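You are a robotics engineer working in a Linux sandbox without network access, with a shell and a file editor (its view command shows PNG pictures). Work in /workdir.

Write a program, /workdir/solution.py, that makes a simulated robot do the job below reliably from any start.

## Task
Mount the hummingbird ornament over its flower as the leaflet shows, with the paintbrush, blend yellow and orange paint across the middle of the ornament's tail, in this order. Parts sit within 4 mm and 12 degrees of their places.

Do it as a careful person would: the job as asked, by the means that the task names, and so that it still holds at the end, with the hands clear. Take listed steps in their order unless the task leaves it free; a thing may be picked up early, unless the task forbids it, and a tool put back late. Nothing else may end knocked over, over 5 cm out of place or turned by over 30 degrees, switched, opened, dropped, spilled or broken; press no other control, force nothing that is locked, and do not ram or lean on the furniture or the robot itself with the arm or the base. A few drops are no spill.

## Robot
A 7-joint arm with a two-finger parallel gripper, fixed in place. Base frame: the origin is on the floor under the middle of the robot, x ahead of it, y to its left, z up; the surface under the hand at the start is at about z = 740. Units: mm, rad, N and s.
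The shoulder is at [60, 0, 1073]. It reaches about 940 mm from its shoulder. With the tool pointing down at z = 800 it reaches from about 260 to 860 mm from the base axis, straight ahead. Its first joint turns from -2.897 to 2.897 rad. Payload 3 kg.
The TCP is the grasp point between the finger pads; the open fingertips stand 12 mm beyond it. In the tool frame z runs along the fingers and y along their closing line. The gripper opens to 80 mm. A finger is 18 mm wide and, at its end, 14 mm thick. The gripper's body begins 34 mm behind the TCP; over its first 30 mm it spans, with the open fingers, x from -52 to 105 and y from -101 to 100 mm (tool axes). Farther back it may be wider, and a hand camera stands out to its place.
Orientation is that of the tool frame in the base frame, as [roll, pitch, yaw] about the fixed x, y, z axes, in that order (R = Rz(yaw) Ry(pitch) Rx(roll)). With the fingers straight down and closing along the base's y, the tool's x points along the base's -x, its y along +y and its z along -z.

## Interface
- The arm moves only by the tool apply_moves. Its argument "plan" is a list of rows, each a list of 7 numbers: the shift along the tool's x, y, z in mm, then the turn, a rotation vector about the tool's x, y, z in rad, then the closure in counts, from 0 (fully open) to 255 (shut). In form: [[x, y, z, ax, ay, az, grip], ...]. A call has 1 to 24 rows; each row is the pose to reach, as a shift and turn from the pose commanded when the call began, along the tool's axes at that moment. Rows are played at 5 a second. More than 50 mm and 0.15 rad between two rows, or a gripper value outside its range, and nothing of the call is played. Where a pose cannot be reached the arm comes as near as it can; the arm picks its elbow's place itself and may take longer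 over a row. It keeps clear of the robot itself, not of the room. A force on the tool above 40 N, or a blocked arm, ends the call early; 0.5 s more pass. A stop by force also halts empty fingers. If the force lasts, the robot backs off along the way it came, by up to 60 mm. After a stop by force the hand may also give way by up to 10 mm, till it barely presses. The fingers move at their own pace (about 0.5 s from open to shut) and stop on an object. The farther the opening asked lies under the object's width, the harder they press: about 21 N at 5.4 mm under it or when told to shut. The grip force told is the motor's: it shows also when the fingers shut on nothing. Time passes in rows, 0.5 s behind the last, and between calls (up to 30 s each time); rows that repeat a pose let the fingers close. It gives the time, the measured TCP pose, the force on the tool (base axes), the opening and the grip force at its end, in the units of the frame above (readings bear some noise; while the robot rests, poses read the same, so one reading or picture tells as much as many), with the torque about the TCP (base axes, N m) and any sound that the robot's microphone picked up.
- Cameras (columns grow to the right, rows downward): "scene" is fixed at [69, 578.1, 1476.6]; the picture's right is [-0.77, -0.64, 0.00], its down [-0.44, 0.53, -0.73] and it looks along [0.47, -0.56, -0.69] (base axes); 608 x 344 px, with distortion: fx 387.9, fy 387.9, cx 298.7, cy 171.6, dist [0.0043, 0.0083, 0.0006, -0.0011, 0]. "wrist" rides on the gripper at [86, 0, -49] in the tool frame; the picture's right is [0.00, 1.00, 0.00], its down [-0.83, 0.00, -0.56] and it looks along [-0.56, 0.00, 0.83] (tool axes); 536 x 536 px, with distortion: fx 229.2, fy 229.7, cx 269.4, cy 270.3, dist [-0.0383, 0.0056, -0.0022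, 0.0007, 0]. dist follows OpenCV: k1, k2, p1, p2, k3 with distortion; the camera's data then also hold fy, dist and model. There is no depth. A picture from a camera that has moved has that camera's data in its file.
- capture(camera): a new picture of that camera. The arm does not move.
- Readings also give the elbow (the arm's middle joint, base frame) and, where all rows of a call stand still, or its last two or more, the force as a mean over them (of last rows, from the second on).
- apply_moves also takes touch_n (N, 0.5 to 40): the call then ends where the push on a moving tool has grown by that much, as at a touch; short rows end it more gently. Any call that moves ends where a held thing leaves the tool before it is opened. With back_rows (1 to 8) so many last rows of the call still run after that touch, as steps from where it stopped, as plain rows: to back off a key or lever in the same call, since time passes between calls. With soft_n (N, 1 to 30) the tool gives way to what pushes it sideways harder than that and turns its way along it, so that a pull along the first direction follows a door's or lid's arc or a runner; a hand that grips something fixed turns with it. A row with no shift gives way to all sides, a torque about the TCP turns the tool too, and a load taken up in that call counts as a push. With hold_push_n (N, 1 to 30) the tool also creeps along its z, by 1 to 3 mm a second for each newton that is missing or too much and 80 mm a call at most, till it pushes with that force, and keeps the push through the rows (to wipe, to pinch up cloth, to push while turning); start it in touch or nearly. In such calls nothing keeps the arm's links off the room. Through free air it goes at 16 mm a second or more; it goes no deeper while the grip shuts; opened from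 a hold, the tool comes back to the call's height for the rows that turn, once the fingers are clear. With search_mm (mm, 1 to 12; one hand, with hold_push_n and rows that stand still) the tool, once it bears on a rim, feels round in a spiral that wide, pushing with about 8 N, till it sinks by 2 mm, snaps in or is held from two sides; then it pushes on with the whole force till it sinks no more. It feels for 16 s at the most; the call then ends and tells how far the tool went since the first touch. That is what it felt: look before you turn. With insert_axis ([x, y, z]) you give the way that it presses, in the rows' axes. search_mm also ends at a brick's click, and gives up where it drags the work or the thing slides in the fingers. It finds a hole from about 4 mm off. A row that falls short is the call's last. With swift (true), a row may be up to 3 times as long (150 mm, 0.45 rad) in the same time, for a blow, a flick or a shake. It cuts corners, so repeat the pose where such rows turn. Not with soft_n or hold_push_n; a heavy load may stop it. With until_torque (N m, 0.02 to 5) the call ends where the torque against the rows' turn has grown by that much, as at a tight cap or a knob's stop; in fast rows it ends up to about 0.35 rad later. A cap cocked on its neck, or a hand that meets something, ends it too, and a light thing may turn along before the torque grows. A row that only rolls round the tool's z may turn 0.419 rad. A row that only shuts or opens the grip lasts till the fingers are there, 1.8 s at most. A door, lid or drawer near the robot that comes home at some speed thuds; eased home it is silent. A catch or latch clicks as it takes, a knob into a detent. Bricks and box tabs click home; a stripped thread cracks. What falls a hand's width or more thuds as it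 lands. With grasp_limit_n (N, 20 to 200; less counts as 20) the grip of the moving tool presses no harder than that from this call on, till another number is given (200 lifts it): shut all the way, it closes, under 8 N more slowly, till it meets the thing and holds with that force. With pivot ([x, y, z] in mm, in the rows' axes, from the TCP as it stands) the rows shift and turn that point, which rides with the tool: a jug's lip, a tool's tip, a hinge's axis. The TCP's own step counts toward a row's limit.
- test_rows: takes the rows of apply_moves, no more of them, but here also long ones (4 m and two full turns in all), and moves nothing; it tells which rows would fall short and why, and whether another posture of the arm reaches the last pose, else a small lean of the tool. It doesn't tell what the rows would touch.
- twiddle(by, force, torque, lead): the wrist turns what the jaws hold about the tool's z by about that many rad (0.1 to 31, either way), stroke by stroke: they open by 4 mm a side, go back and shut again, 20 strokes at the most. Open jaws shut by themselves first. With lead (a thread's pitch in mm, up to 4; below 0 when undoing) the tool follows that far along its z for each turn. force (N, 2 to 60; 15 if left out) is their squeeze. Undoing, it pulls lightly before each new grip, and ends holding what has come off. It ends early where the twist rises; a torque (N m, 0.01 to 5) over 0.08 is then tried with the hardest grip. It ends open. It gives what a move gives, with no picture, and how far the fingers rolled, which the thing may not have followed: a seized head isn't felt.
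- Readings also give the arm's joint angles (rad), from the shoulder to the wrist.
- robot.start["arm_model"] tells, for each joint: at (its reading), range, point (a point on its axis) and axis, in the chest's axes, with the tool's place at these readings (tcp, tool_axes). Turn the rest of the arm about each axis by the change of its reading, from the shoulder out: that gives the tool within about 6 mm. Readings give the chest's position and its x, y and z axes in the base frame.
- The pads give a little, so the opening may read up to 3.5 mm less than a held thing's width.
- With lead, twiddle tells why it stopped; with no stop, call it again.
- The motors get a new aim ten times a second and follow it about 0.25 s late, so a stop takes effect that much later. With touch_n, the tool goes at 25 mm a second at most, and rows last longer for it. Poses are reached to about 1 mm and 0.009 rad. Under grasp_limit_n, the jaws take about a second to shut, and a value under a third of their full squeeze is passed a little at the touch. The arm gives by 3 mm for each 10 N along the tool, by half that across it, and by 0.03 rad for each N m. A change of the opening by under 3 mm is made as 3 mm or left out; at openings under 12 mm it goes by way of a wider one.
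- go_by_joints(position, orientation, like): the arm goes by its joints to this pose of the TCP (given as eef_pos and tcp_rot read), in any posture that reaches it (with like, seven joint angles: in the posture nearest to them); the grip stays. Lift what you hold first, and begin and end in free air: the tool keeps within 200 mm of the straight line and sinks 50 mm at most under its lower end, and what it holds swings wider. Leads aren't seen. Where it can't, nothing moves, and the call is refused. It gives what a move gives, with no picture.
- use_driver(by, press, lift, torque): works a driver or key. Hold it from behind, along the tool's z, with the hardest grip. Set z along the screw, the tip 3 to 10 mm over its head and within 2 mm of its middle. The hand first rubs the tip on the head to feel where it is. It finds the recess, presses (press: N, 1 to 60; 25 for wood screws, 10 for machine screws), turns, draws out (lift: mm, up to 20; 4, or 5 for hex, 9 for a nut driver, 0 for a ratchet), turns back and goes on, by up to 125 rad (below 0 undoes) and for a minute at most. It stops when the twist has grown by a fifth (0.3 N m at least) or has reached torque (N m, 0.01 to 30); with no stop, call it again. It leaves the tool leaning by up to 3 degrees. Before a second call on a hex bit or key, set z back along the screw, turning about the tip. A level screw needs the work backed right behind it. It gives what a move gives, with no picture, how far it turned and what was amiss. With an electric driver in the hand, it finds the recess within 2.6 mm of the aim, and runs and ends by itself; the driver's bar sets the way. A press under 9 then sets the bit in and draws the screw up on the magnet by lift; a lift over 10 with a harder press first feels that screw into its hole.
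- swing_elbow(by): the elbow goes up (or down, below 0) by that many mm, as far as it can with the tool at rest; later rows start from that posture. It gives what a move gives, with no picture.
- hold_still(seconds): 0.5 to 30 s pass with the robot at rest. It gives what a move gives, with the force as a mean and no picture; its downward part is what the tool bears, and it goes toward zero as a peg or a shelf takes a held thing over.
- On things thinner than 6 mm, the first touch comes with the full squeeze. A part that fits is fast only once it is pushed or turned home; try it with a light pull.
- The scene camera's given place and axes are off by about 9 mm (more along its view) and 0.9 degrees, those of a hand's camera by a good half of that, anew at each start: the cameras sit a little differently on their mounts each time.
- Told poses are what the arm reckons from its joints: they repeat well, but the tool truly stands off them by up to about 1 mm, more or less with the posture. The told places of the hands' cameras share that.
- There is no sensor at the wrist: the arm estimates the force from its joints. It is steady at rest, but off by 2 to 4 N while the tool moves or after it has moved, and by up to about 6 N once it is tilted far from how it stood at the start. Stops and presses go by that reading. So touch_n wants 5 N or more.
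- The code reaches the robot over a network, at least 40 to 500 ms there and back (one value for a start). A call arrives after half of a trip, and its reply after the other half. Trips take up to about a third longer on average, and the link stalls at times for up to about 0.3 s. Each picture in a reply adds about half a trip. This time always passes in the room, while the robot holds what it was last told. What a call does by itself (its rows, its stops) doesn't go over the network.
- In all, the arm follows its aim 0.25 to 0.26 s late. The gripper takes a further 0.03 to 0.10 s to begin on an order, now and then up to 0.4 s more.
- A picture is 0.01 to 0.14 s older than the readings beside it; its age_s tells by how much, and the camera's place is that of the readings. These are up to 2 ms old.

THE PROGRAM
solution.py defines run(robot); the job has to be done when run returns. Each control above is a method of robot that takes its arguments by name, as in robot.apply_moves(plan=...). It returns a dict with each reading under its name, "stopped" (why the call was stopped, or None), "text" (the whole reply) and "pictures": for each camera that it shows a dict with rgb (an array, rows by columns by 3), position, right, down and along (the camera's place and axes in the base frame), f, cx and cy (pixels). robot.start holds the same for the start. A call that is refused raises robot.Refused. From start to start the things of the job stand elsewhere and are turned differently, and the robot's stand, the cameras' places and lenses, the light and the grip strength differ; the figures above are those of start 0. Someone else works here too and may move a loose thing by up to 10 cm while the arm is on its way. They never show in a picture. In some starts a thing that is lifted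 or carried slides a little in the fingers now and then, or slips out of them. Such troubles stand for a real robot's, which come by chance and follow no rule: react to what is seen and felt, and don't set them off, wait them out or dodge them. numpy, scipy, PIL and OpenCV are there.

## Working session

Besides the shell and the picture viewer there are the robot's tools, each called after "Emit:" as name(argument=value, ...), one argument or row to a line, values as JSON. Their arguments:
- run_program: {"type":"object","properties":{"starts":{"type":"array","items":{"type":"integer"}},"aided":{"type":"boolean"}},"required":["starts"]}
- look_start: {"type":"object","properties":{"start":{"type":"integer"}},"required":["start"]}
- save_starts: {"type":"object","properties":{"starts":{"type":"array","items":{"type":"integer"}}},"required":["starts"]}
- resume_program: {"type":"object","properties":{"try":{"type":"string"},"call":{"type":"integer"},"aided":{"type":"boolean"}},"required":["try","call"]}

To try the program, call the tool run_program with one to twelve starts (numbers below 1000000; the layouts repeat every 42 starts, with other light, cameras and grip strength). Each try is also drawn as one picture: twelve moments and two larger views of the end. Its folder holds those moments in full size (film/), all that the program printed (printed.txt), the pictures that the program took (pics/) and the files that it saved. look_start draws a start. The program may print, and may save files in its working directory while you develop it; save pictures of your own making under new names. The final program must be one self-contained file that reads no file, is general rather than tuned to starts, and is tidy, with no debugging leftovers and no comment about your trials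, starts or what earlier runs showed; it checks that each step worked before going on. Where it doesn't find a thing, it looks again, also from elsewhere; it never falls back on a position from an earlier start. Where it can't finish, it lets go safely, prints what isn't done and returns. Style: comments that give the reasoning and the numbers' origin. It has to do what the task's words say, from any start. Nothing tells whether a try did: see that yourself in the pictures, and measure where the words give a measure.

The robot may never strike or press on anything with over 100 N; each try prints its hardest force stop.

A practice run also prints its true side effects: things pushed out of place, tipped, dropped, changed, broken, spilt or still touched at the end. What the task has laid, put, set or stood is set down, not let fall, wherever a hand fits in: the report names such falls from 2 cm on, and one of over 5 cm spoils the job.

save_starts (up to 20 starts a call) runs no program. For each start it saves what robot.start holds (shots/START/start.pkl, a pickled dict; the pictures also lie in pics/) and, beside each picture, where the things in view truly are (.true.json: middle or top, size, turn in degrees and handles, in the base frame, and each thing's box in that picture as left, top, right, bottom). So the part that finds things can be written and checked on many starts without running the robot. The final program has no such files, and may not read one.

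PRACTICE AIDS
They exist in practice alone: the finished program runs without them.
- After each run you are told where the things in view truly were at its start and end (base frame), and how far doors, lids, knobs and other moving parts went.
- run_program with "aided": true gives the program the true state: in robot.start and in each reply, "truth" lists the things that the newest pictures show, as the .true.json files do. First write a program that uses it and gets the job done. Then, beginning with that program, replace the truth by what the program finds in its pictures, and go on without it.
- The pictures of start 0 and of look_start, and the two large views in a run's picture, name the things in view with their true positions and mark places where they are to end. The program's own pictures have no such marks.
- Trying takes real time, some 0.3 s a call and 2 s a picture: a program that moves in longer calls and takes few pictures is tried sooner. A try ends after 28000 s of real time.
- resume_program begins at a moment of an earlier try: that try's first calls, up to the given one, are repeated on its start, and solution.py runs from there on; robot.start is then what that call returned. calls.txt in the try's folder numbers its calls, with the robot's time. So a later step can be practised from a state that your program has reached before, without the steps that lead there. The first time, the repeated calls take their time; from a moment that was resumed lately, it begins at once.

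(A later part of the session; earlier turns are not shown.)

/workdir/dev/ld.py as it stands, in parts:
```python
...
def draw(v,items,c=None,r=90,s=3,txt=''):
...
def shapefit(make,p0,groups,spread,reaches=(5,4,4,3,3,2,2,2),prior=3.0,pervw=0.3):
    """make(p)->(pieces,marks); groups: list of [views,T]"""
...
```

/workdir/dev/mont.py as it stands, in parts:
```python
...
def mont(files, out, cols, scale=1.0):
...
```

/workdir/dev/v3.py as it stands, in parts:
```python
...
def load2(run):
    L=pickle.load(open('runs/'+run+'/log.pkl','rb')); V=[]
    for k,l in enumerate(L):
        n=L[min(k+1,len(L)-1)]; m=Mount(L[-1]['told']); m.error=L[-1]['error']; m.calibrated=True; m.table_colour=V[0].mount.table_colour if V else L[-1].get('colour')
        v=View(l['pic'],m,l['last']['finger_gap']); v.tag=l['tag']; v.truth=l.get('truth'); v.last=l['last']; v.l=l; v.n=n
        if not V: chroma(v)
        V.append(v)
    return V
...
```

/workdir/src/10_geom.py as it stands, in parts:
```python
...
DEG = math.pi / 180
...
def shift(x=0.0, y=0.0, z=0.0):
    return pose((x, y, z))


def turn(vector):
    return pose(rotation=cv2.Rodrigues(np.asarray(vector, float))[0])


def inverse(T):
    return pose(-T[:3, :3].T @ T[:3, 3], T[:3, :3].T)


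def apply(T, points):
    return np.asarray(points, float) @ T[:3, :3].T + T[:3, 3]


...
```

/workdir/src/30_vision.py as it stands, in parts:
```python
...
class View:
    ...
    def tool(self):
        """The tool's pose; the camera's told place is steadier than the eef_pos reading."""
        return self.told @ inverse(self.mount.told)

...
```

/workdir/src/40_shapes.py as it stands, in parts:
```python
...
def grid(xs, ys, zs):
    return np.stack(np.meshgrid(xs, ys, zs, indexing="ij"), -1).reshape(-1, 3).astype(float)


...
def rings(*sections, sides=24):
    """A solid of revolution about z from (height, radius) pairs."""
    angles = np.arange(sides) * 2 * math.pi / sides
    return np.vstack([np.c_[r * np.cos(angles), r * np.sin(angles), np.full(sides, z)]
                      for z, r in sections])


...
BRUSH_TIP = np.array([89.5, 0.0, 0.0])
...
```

Emit:
resume_program(
  try="011_start0",
  call=141,
  aided=true,
)

```text
start 0: the program ran to its end; ended at 389 s after 62 calls; force stops 0; side effects: none; picture: runs/013_start0/film.png
truly, at the start (base frame, mm): slate plinth middle [620.0, 14.0, 750.0], turned -92.0 degrees; oak post middle [649.0, 235.0, 789.0], turned -70.0 degrees; flower stem middle [666.0, 188.0, 778.0], turned -70.0 degrees; clay leaf middle [510.0, 130.0, 746.0], turned 104.0 degrees; clay leaf middle [369.0, 218.0, 746.0], turned -167.0 degrees; clay flower middle [505.0, 429.0, 755.0], turned 115.0 degrees; hummingbird ornament middle [388.0, 13.0, 758.0], turned 173.0 degrees; paintbrush middle [610.0, -210.0, 753.0], turned -146.0 degrees; paint dish middle [588.0, -168.0, 745.0], turned 4.0 degrees; brush rest middle [570.0, -280.0, 750.0], turned 0.0 degrees
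truly, at the end (base frame, mm): slate plinth middle [620.0, 15.0, 750.0], turned -92.0 degrees; oak post middle [626.0, 50.0, 789.0], turned -91.0 degrees; flower stem middle [604.0, -60.0, 764.0], turned 151.0 degrees; clay leaf middle [510.0, 130.0, 746.0], turned 104.0 degrees; clay leaf middle [613.0, -17.0, 772.0], turned -97.0 degrees; clay flower middle [522.0, -2.0, 755.0], turned 37.0 degrees; hummingbird ornament middle [628.0, 42.0, 849.0], turned -91.0 degrees; paintbrush middle [596.0, 127.0, 946.0], turned -60.0 degrees; drying block middle [640.0, 258.0, 749.0], turned -70.0 degrees; leaflet middle [848.0, 136.0, 873.0], turned -93.0 degrees; paint dish middle [588.0, -169.0, 745.0], turned 4.0 degrees; brush rest middle [570.0, -280.0, 750.0], turned 0.0 degrees
oat64(0.65), 195), (np.float64(0.39), 210), (np.float64(0.31), 225), (np.float64(0.25), 240), (np.float64(0.21), 255), (np.float64(0.17), 270), (np.float64(0.17), 285), (np.float64(0.18), 300), (np.float64(0.19), 315), (np.float64(0.21), 330), (np.float64(0.22), 345)]
h 20 8 [-1.8 -0.6  2.1] [([555.0, -126.0, 828.0], -90.0, 53, [754.0, 903.0])] 
h 10 9 [-1.4 -1.6  0.5] [([555.0, -126.0, 820.0], -91.0, 52, [746.0, 894.0])] 
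h 7 10 [-2.2 -3.2  1.2] [([555.0, -126.0, 816.0], -89.0, 52, [742.0, 890.0])] 
h 5.5 11 [-1.2 -2.   2.2] [([555.0, -126.0, 814.0], -90.0, 53, [739.0, 888.0])] 
h 4 12 [-1.1 -1.6  2.5] [([555.0, -126.0, 813.0], -90.0, 53, [739.0, 887.0])] 
h 2.5 13 [-0.8 -1.8  2.7] [([555.0, -126.0, 812.0], -90.0, 52, [738.0, 885.0])] 4.712, -2.094]|chest position: [0.1, 0.2, 1073.0]|chest axes: [[1.0, 0.0, 0.0], [0.0, 1.0, 0.0], [0.0, 0.0, 1.0]]|stops so far: 1, the hardest at 65 N
h 20 14 [-1.3 -1.7  0.4] [([554.0, -126.0, 828.0], -90.0, 52, [755.0, 902.0])] 
    grip p14 [0.07, 0.09, -0.25] [-0.0, 0.9, -0.0] truth d[-0.2, -1.1, 0.1] yaw-90.0 tilt52 z[755.0, 902.0]
azimuths [(np.float64(0.1), 0), (np.float64(0.11), 15), (np.float64(0.46), 30), (np.float64(1.2), 210), (np.float64(0.36), 225), (np.float64(0.26), 240), (np.float64(0.2), 255), (np.float64(0.15), 270), (np.float64(0.11), 285), (np.float64(0.09), 300), (np.float64(0.09), 315), (np.float64(0.09), 330), (np.float64(0.1), 345)]
    #36 go_by_joints {} -> z958.9 gap8.7 F[-2.1, -1.6, 0.1] 
    grip p15 [0.28, -0.07, 0.21] [0.1, 1.0, 0.1] truth d[1.2, -0.6, -0.7] yaw-61.0 tilt52 z[887.0, 1035.0]
h 8 16 [-1.4  0.   1.1] [([597.0, 127.0, 930.0], -60.0, 54, [855.0, 1005.0])] [([628.0, 41.0, 849.0], -91.0, 0, [816.0, 882.0])]
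h 5 18 [-2.5 -0.5  0.5] [([597.0, 127.0, 927.0], -60.0, 54, [852.0, 1003.0])] [([628.0, 41.0, 849.0], -91.0, 0, [816.0, 882.0])]
h 3 20 [-3.2 -0.5  1.5] [([597.0, 128.0, 926.0], -60.0, 54, [851.0, 1001.0])] [([628.0, 42.0, 849.0], -91.0, 1, [815.0, 883.0])]
h 1.5 22 [-1.7 -0.8  2.8] [([597.0, 128.0, 925.0], -60.0, 54, [850.0, 1000.0])] [([628.0, 43.0, 850.0], -91.0, 2, [814.0, 885.0])]
h 0 24 [-0.9 -1.2  2.6] [([597.0, 128.0, 923.0], -60.0, 53, [849.0, 997.0])] [([629.0, 43.0, 850.0], -91.0, 3, [814.0, 886.0])]
h -1.5 26 [-1.  -1.2  3.8] [([597.0, 127.0, 921.0], -60.0, 51, [848.0, 993.0])] [([629.0, 43.0, 850.0], -91.0, 3, [813.0, 886.0])]
    grip p27 [-0.33, 0.06, -0.38] [-0.0, 1.9, -0.2] truth d[1.0, -0.9, -0.7] yaw-60.0 tilt51 z[873.0, 1019.0]
pictures 28 real 192 robot 388.7
```

```bash
cd /workdir && head -c 1500 runs/013_start0/printed.txt | cut -c1-200; python3 dev/v3.py 013_start0 7,8r,10r,11r,13r,14r,15,17r,19r,21r,23r,27r 110 1.8 4 340
```

```text
bird 0.6881179897575376 [-34.83, 5.38, 76.79] [-0.5, -1.0, 0.6] [([628.0, 41.0, 849.0], -91.0, 0, [816.0, 882.0])]
found brush p3 [610.0, -209.0, 754.0] tilt 1 truth d[-0.4, 1.0, 0.7] yaw-146.0 tilt2 z[747.0, 760.0]
found dish p4 [589.0, -167.0, 744.0] tilt 0 truth d[1.4, 0.9, -0.5] yaw4.0 tilt0 z[740.0, 749.0]
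brush [609.56, -208.97, 753.73] [-1.6, -0.5, -146.5]
Grasp(tool=array([[ 1.,  0.,  0., 10.],
       [ 0., -1.,  0.,  0.],
       [ 0.,  0., -1., 10.],
       [ 0.,  0.,  0.,  1.]]), width=10, opening=20, cost=np.float64(0.47500000000000003))
  take brush #11 at [10.0, 0.0, 10.0] z [0.0, 0.0, -1.0] y [0.0, -1.0, 0.0]
    #15 12 {'touch_n': 8} -> z763.2 gap18.2 F[1.5, 0.5, 0.8] 
    #17 1 {'grasp_limit_n': 25.0} -> z763.2 gap8.7 F[1.2, 0.4, 0.8] 
    grip p7 [0.91, 0.51, -1.16] [-0.4, 2.3, -0.1] truth d[-1.5, 0.7, 1.4] yaw-147.0 tilt2 z[789.0, 802.0]
azimuths [(np.float64(0.37), 0), (np.float64(0.75), 15), (np.float64(1.25), 30), (np.float64(0.65), 195), (np.float64(0.39), 210), (np.float64(0.31), 225), (np.float64(0.25), 240), (np.float64(0.21), 
h 20 8 [-1.8 -0.6  2.1] [([555.0, -126.0, 828.0], -90.0, 53, [754.0, 903.0])] 
h 10 9 [-1.4 -1.6  0.5] [([555.0, -126.0, 820.0], -91.0, 52, [746.0, 894.0])] 
h 7 10 [-2.2 -3.2  1.2] [([555.0, -126.0, 816.0], -89.0, 52, [742.0, 890.0])] 
h 5.5 11 [-1.2 -2.   2.2] [([555.0, -12
```

View /workdir/dev/a.png

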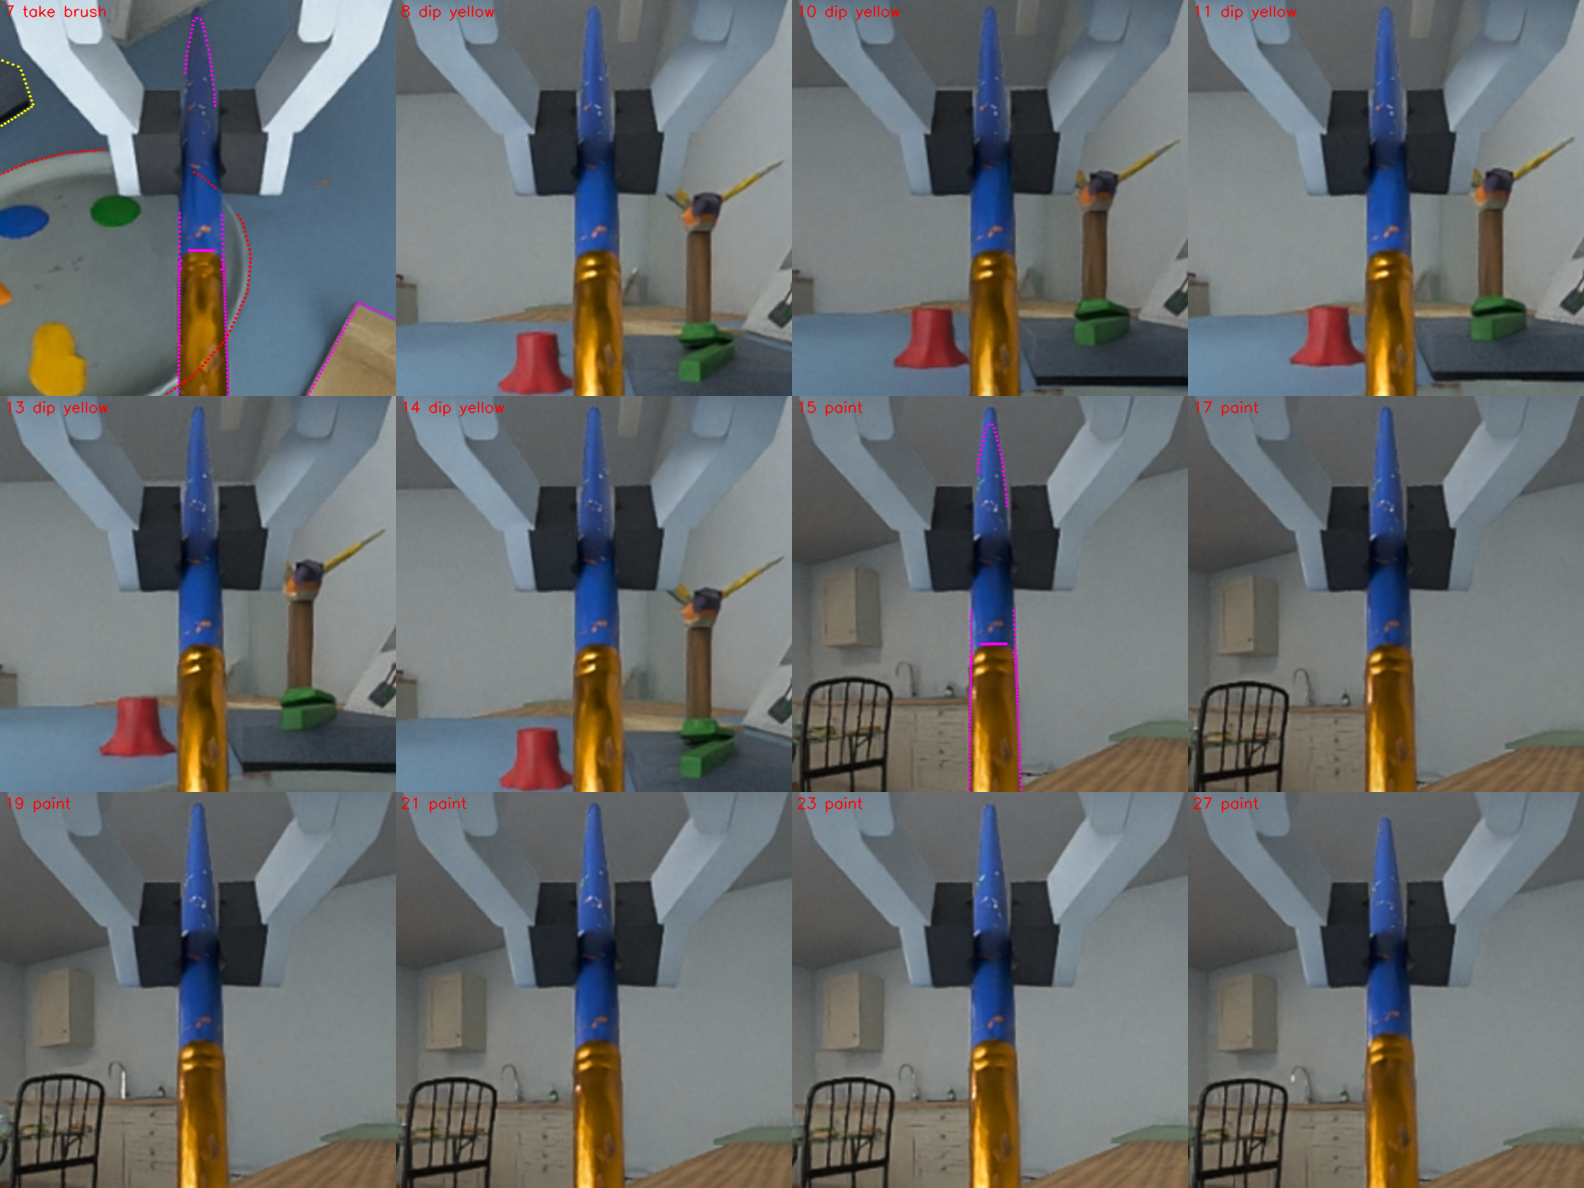

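```bash
cd /workdir && python3 dev/v3.py 013_start0 7,8r,10r,11r,13r,14r,15,17r,19r,21r,23r,27r 110 1.8 4 125
```

```text
(no output)
```

View /workdir/dev/a.png

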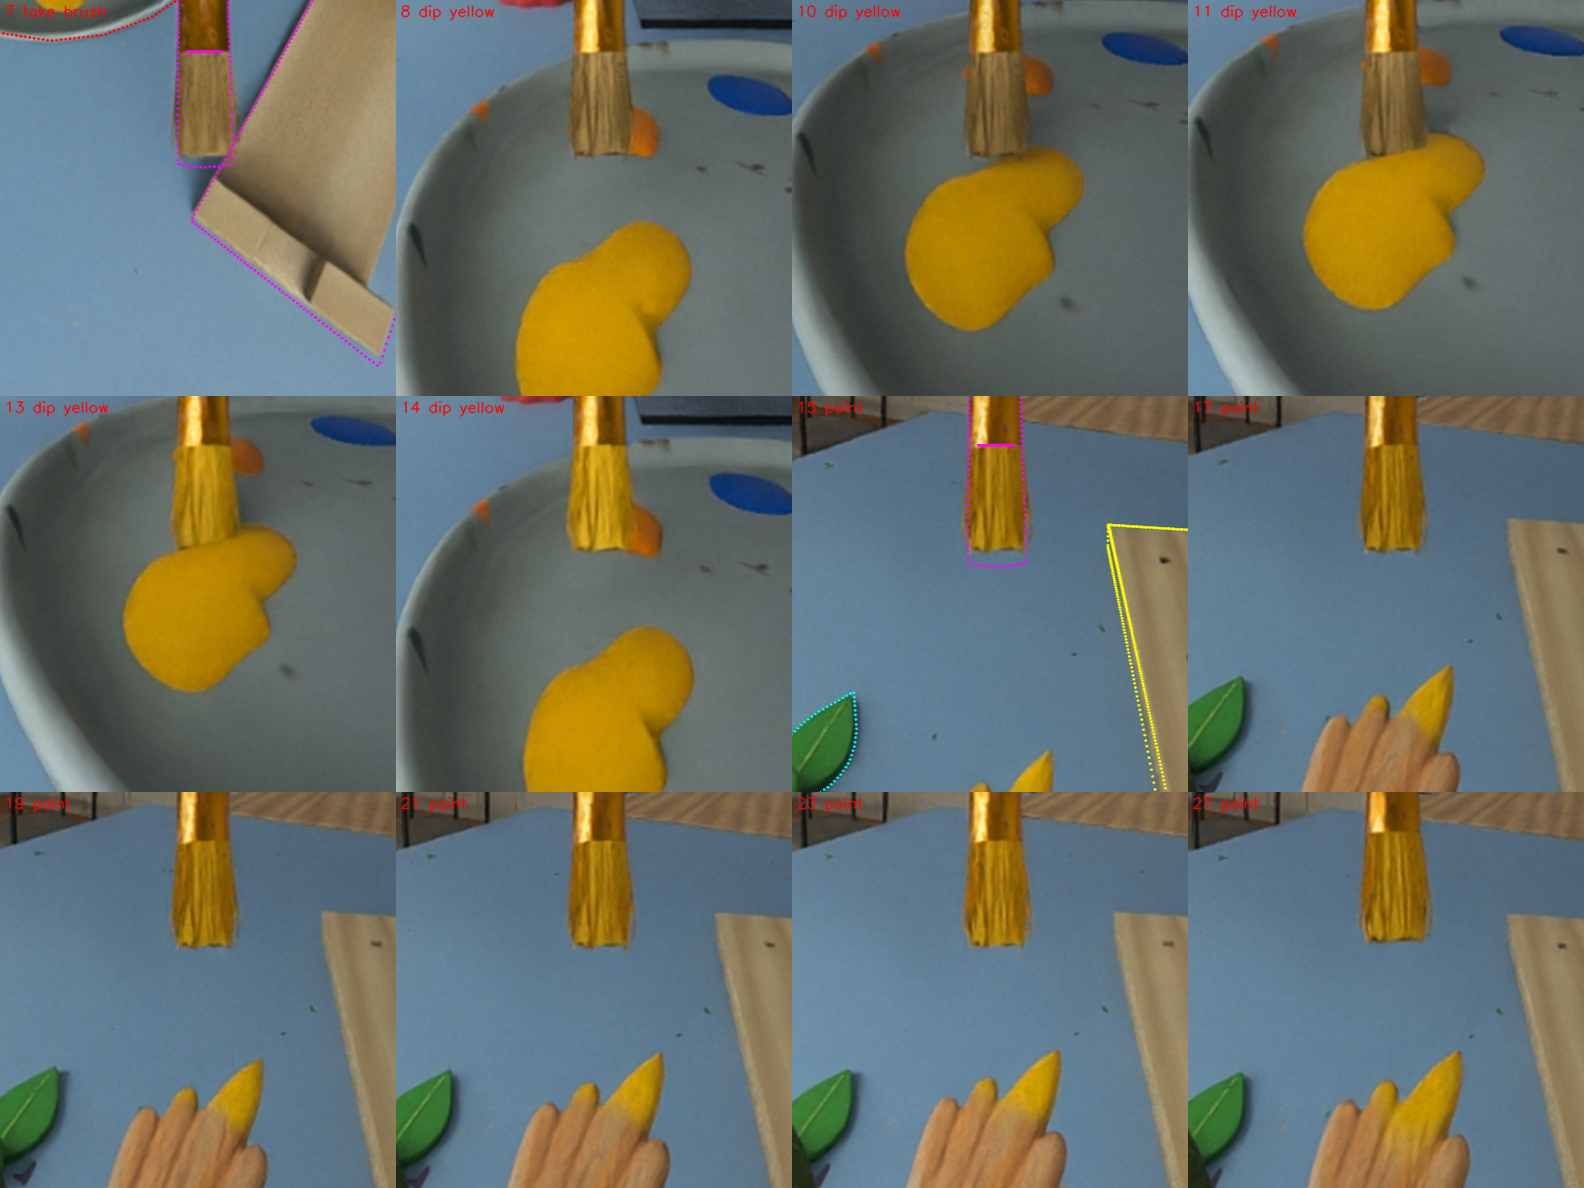

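```bash
cd /workdir && python3 dev/v3.py 013_start0 12r,16r,18r,20r,22r,24r,25r,26r 100 2 4 100
```

```text
(no output)
```

View /workdir/dev/a.png

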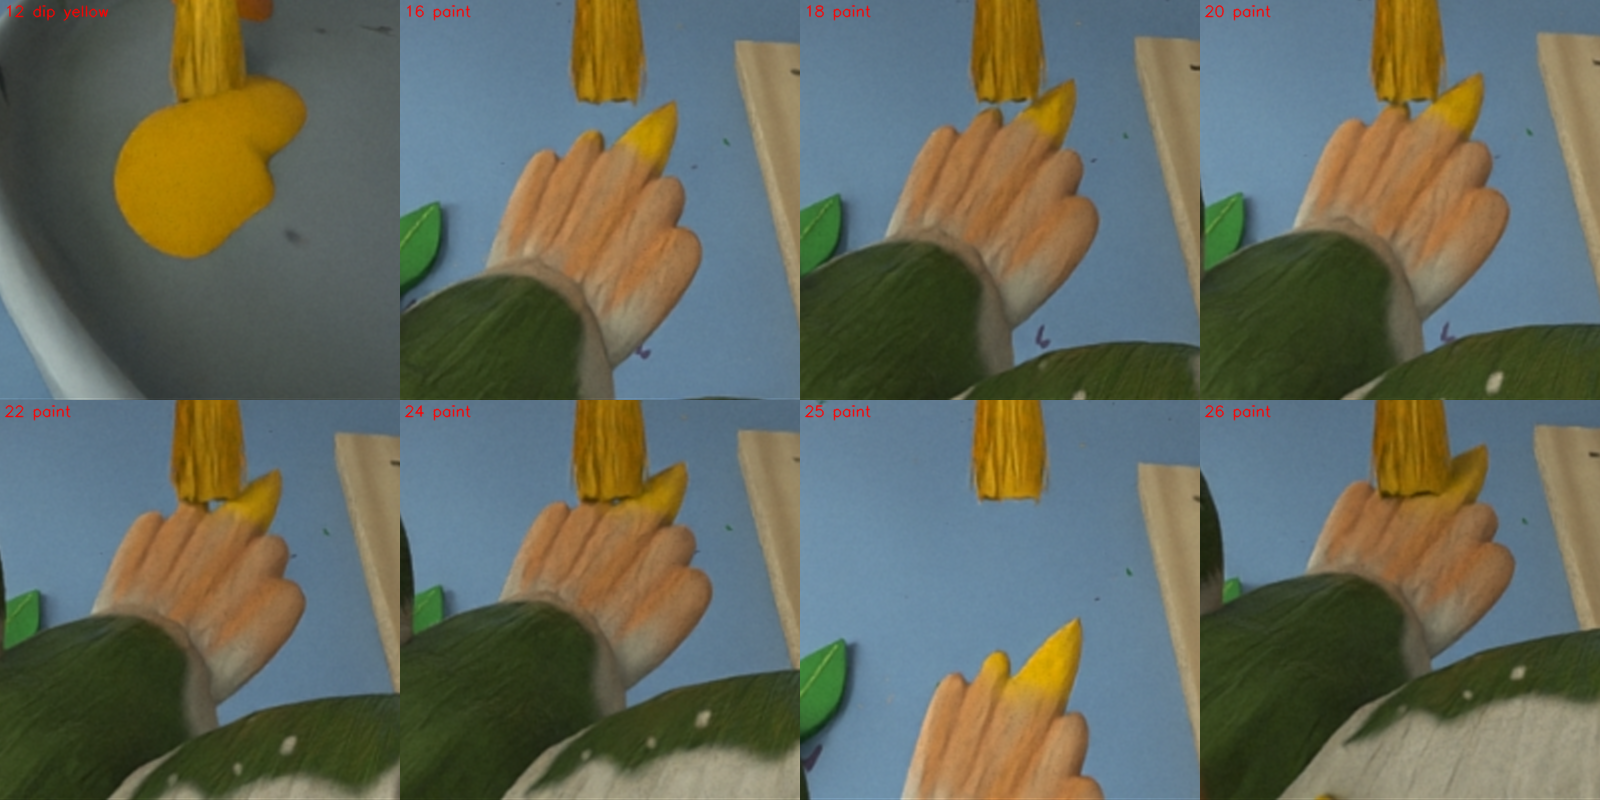

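View /workdir/runs/013_start0/film.png

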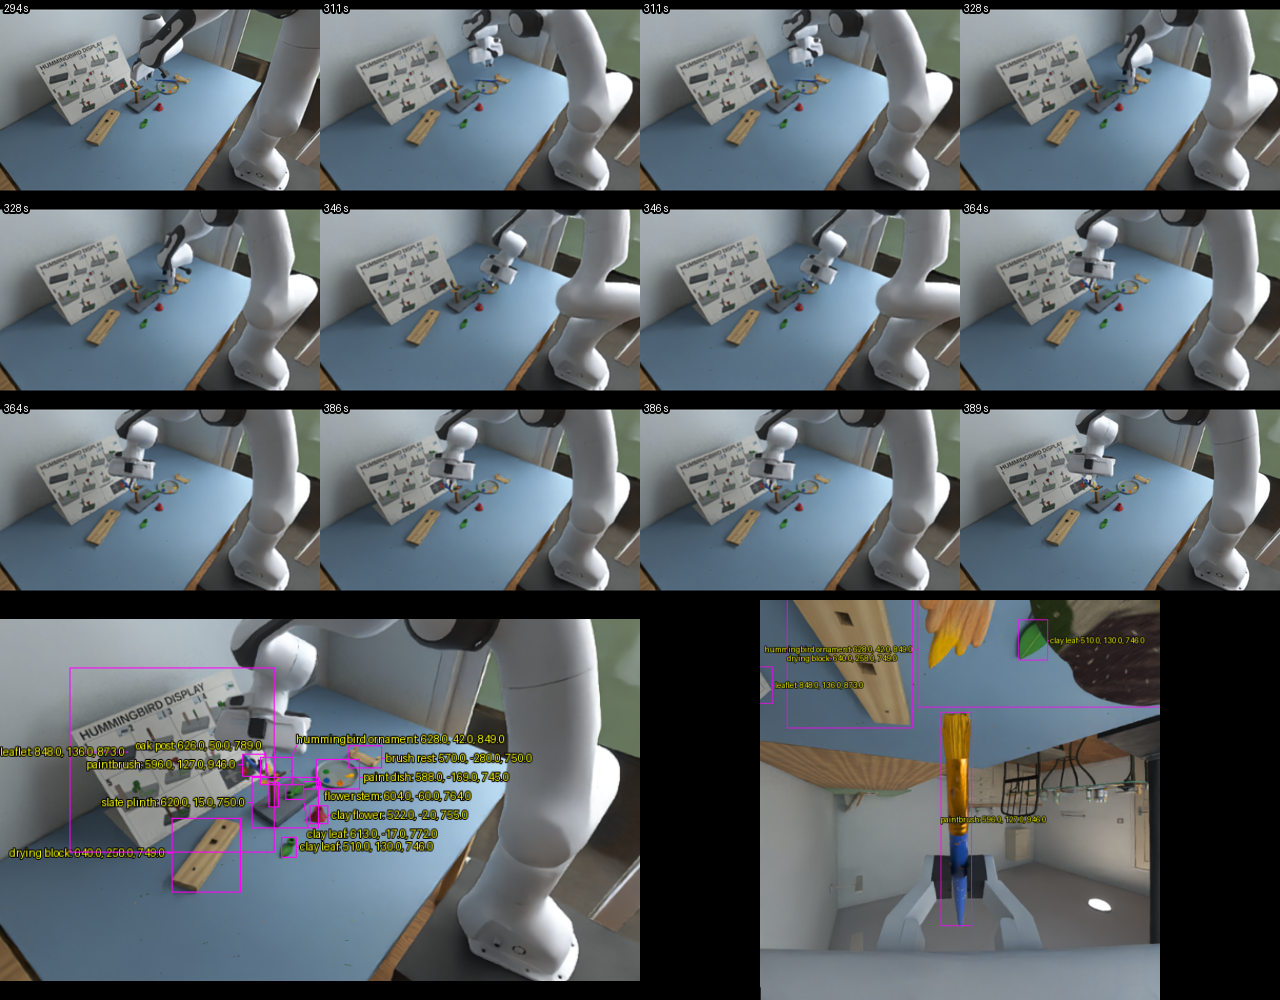

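```bash
cd /workdir && cat > dev/b4.py <<'E'
__name__='x'
exec(open('/workdir/dev/v3.py').read())
A=load2('012_start0'); B=load2('013_start0')
def make(p):
    return [rings((p[0],p[1]),(-85,p[2]),(-60,p[3]),(-30,p[4]),(10,p[5]),(p[7],p[6]),sides=16)[:,[2,0,1]]],[grid(p[8],[-2.5,2.5],2.0),grid(89.5,[-2.5,2.5],0)]
p0=[-89.5,0.8,2.1,3.7,4.5,4.9,4.3,40.5,76]
T=shift(610,-210,753.5)@turn(-146*DEG*Z)
groups=[[[A[3],A[4],A[6],B[2],B[3],B[5],B[6]],T]]
def tb(v):
    t=[t for t in v.truth if t['name']=='paintbrush'][0]; return t
for k in (7,8,10,14,15,17,23,27):
    v=B[k]; G=v.tool@B[7].l['grip']; t=tb(v); G=G@shift(10)@turn((t['tilt']*DEG+math.asin(G[2,0]))*Y*(k>7))@shift(-10); groups.append([[v],G])
p,sh,Ts,VT=shapefit(make,p0,groups,(1,1,1,1e-4,0.02,0.02),reaches=(8,6,5,4,3,3,2,2,2),prior=1.0)
for (vs,_),T in zip(groups,Ts):
    t=tb(vs[0]); print(T[:3,3]-t['centre'],round(-math.asin(T[2,0])/DEG,1),t['tilt'],apply(inverse(vs[0].tool)@T,[(10,0,0),BRUSH_TIP]).ravel())
mont([draw(v,[(sh,T)],c=(268,290),r=190,s=1.4) for v,T in (VT[2],VT[8],VT[14])],'dev/a.png',3,1)
E
python3 dev/b4.py
```

```text
resid 0.2 0.94 p [-89.1, 2.4, 2.5, 3.3, 4.2, 5.0, 4.6, 40.1, 75.9]
[-0.23  1.21  0.31] -1.6 2 [ -7.08  -6.97  97.11  36.01 -71.58 114.12]
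[-0.52  1.33  0.86] -1.5 2 [ 0.02  0.56  9.23 79.52  0.35  8.59]
[-0.81  0.57  0.45] 52.0 53 [-0.09  0.56  9.96 79.41  0.39  9.06]
[-0.53  1.49  0.02] 52.2 52 [-0.59  0.56 10.73 78.91  0.35 10.67]
[-0.07  1.49  0.65] 51.7 52 [-0.55  0.56 10.28 78.94  0.36  9.14]
[0.45 0.66 0.62] 51.8 52 [-0.04  0.59  9.16 79.44  0.49  7.46]
[0.16 0.04 0.24] 53.2 54 [-0.01  0.55  9.08 79.47  0.48  7.3 ]
[0.16 0.53 0.2 ] 53.1 54 [-0.17  0.56  9.58 79.31  0.42  7.8 ]
[0.11 0.82 0.35] 50.8 51 [-0.13  0.6   9.21 79.18  0.27  3.8 ]
```

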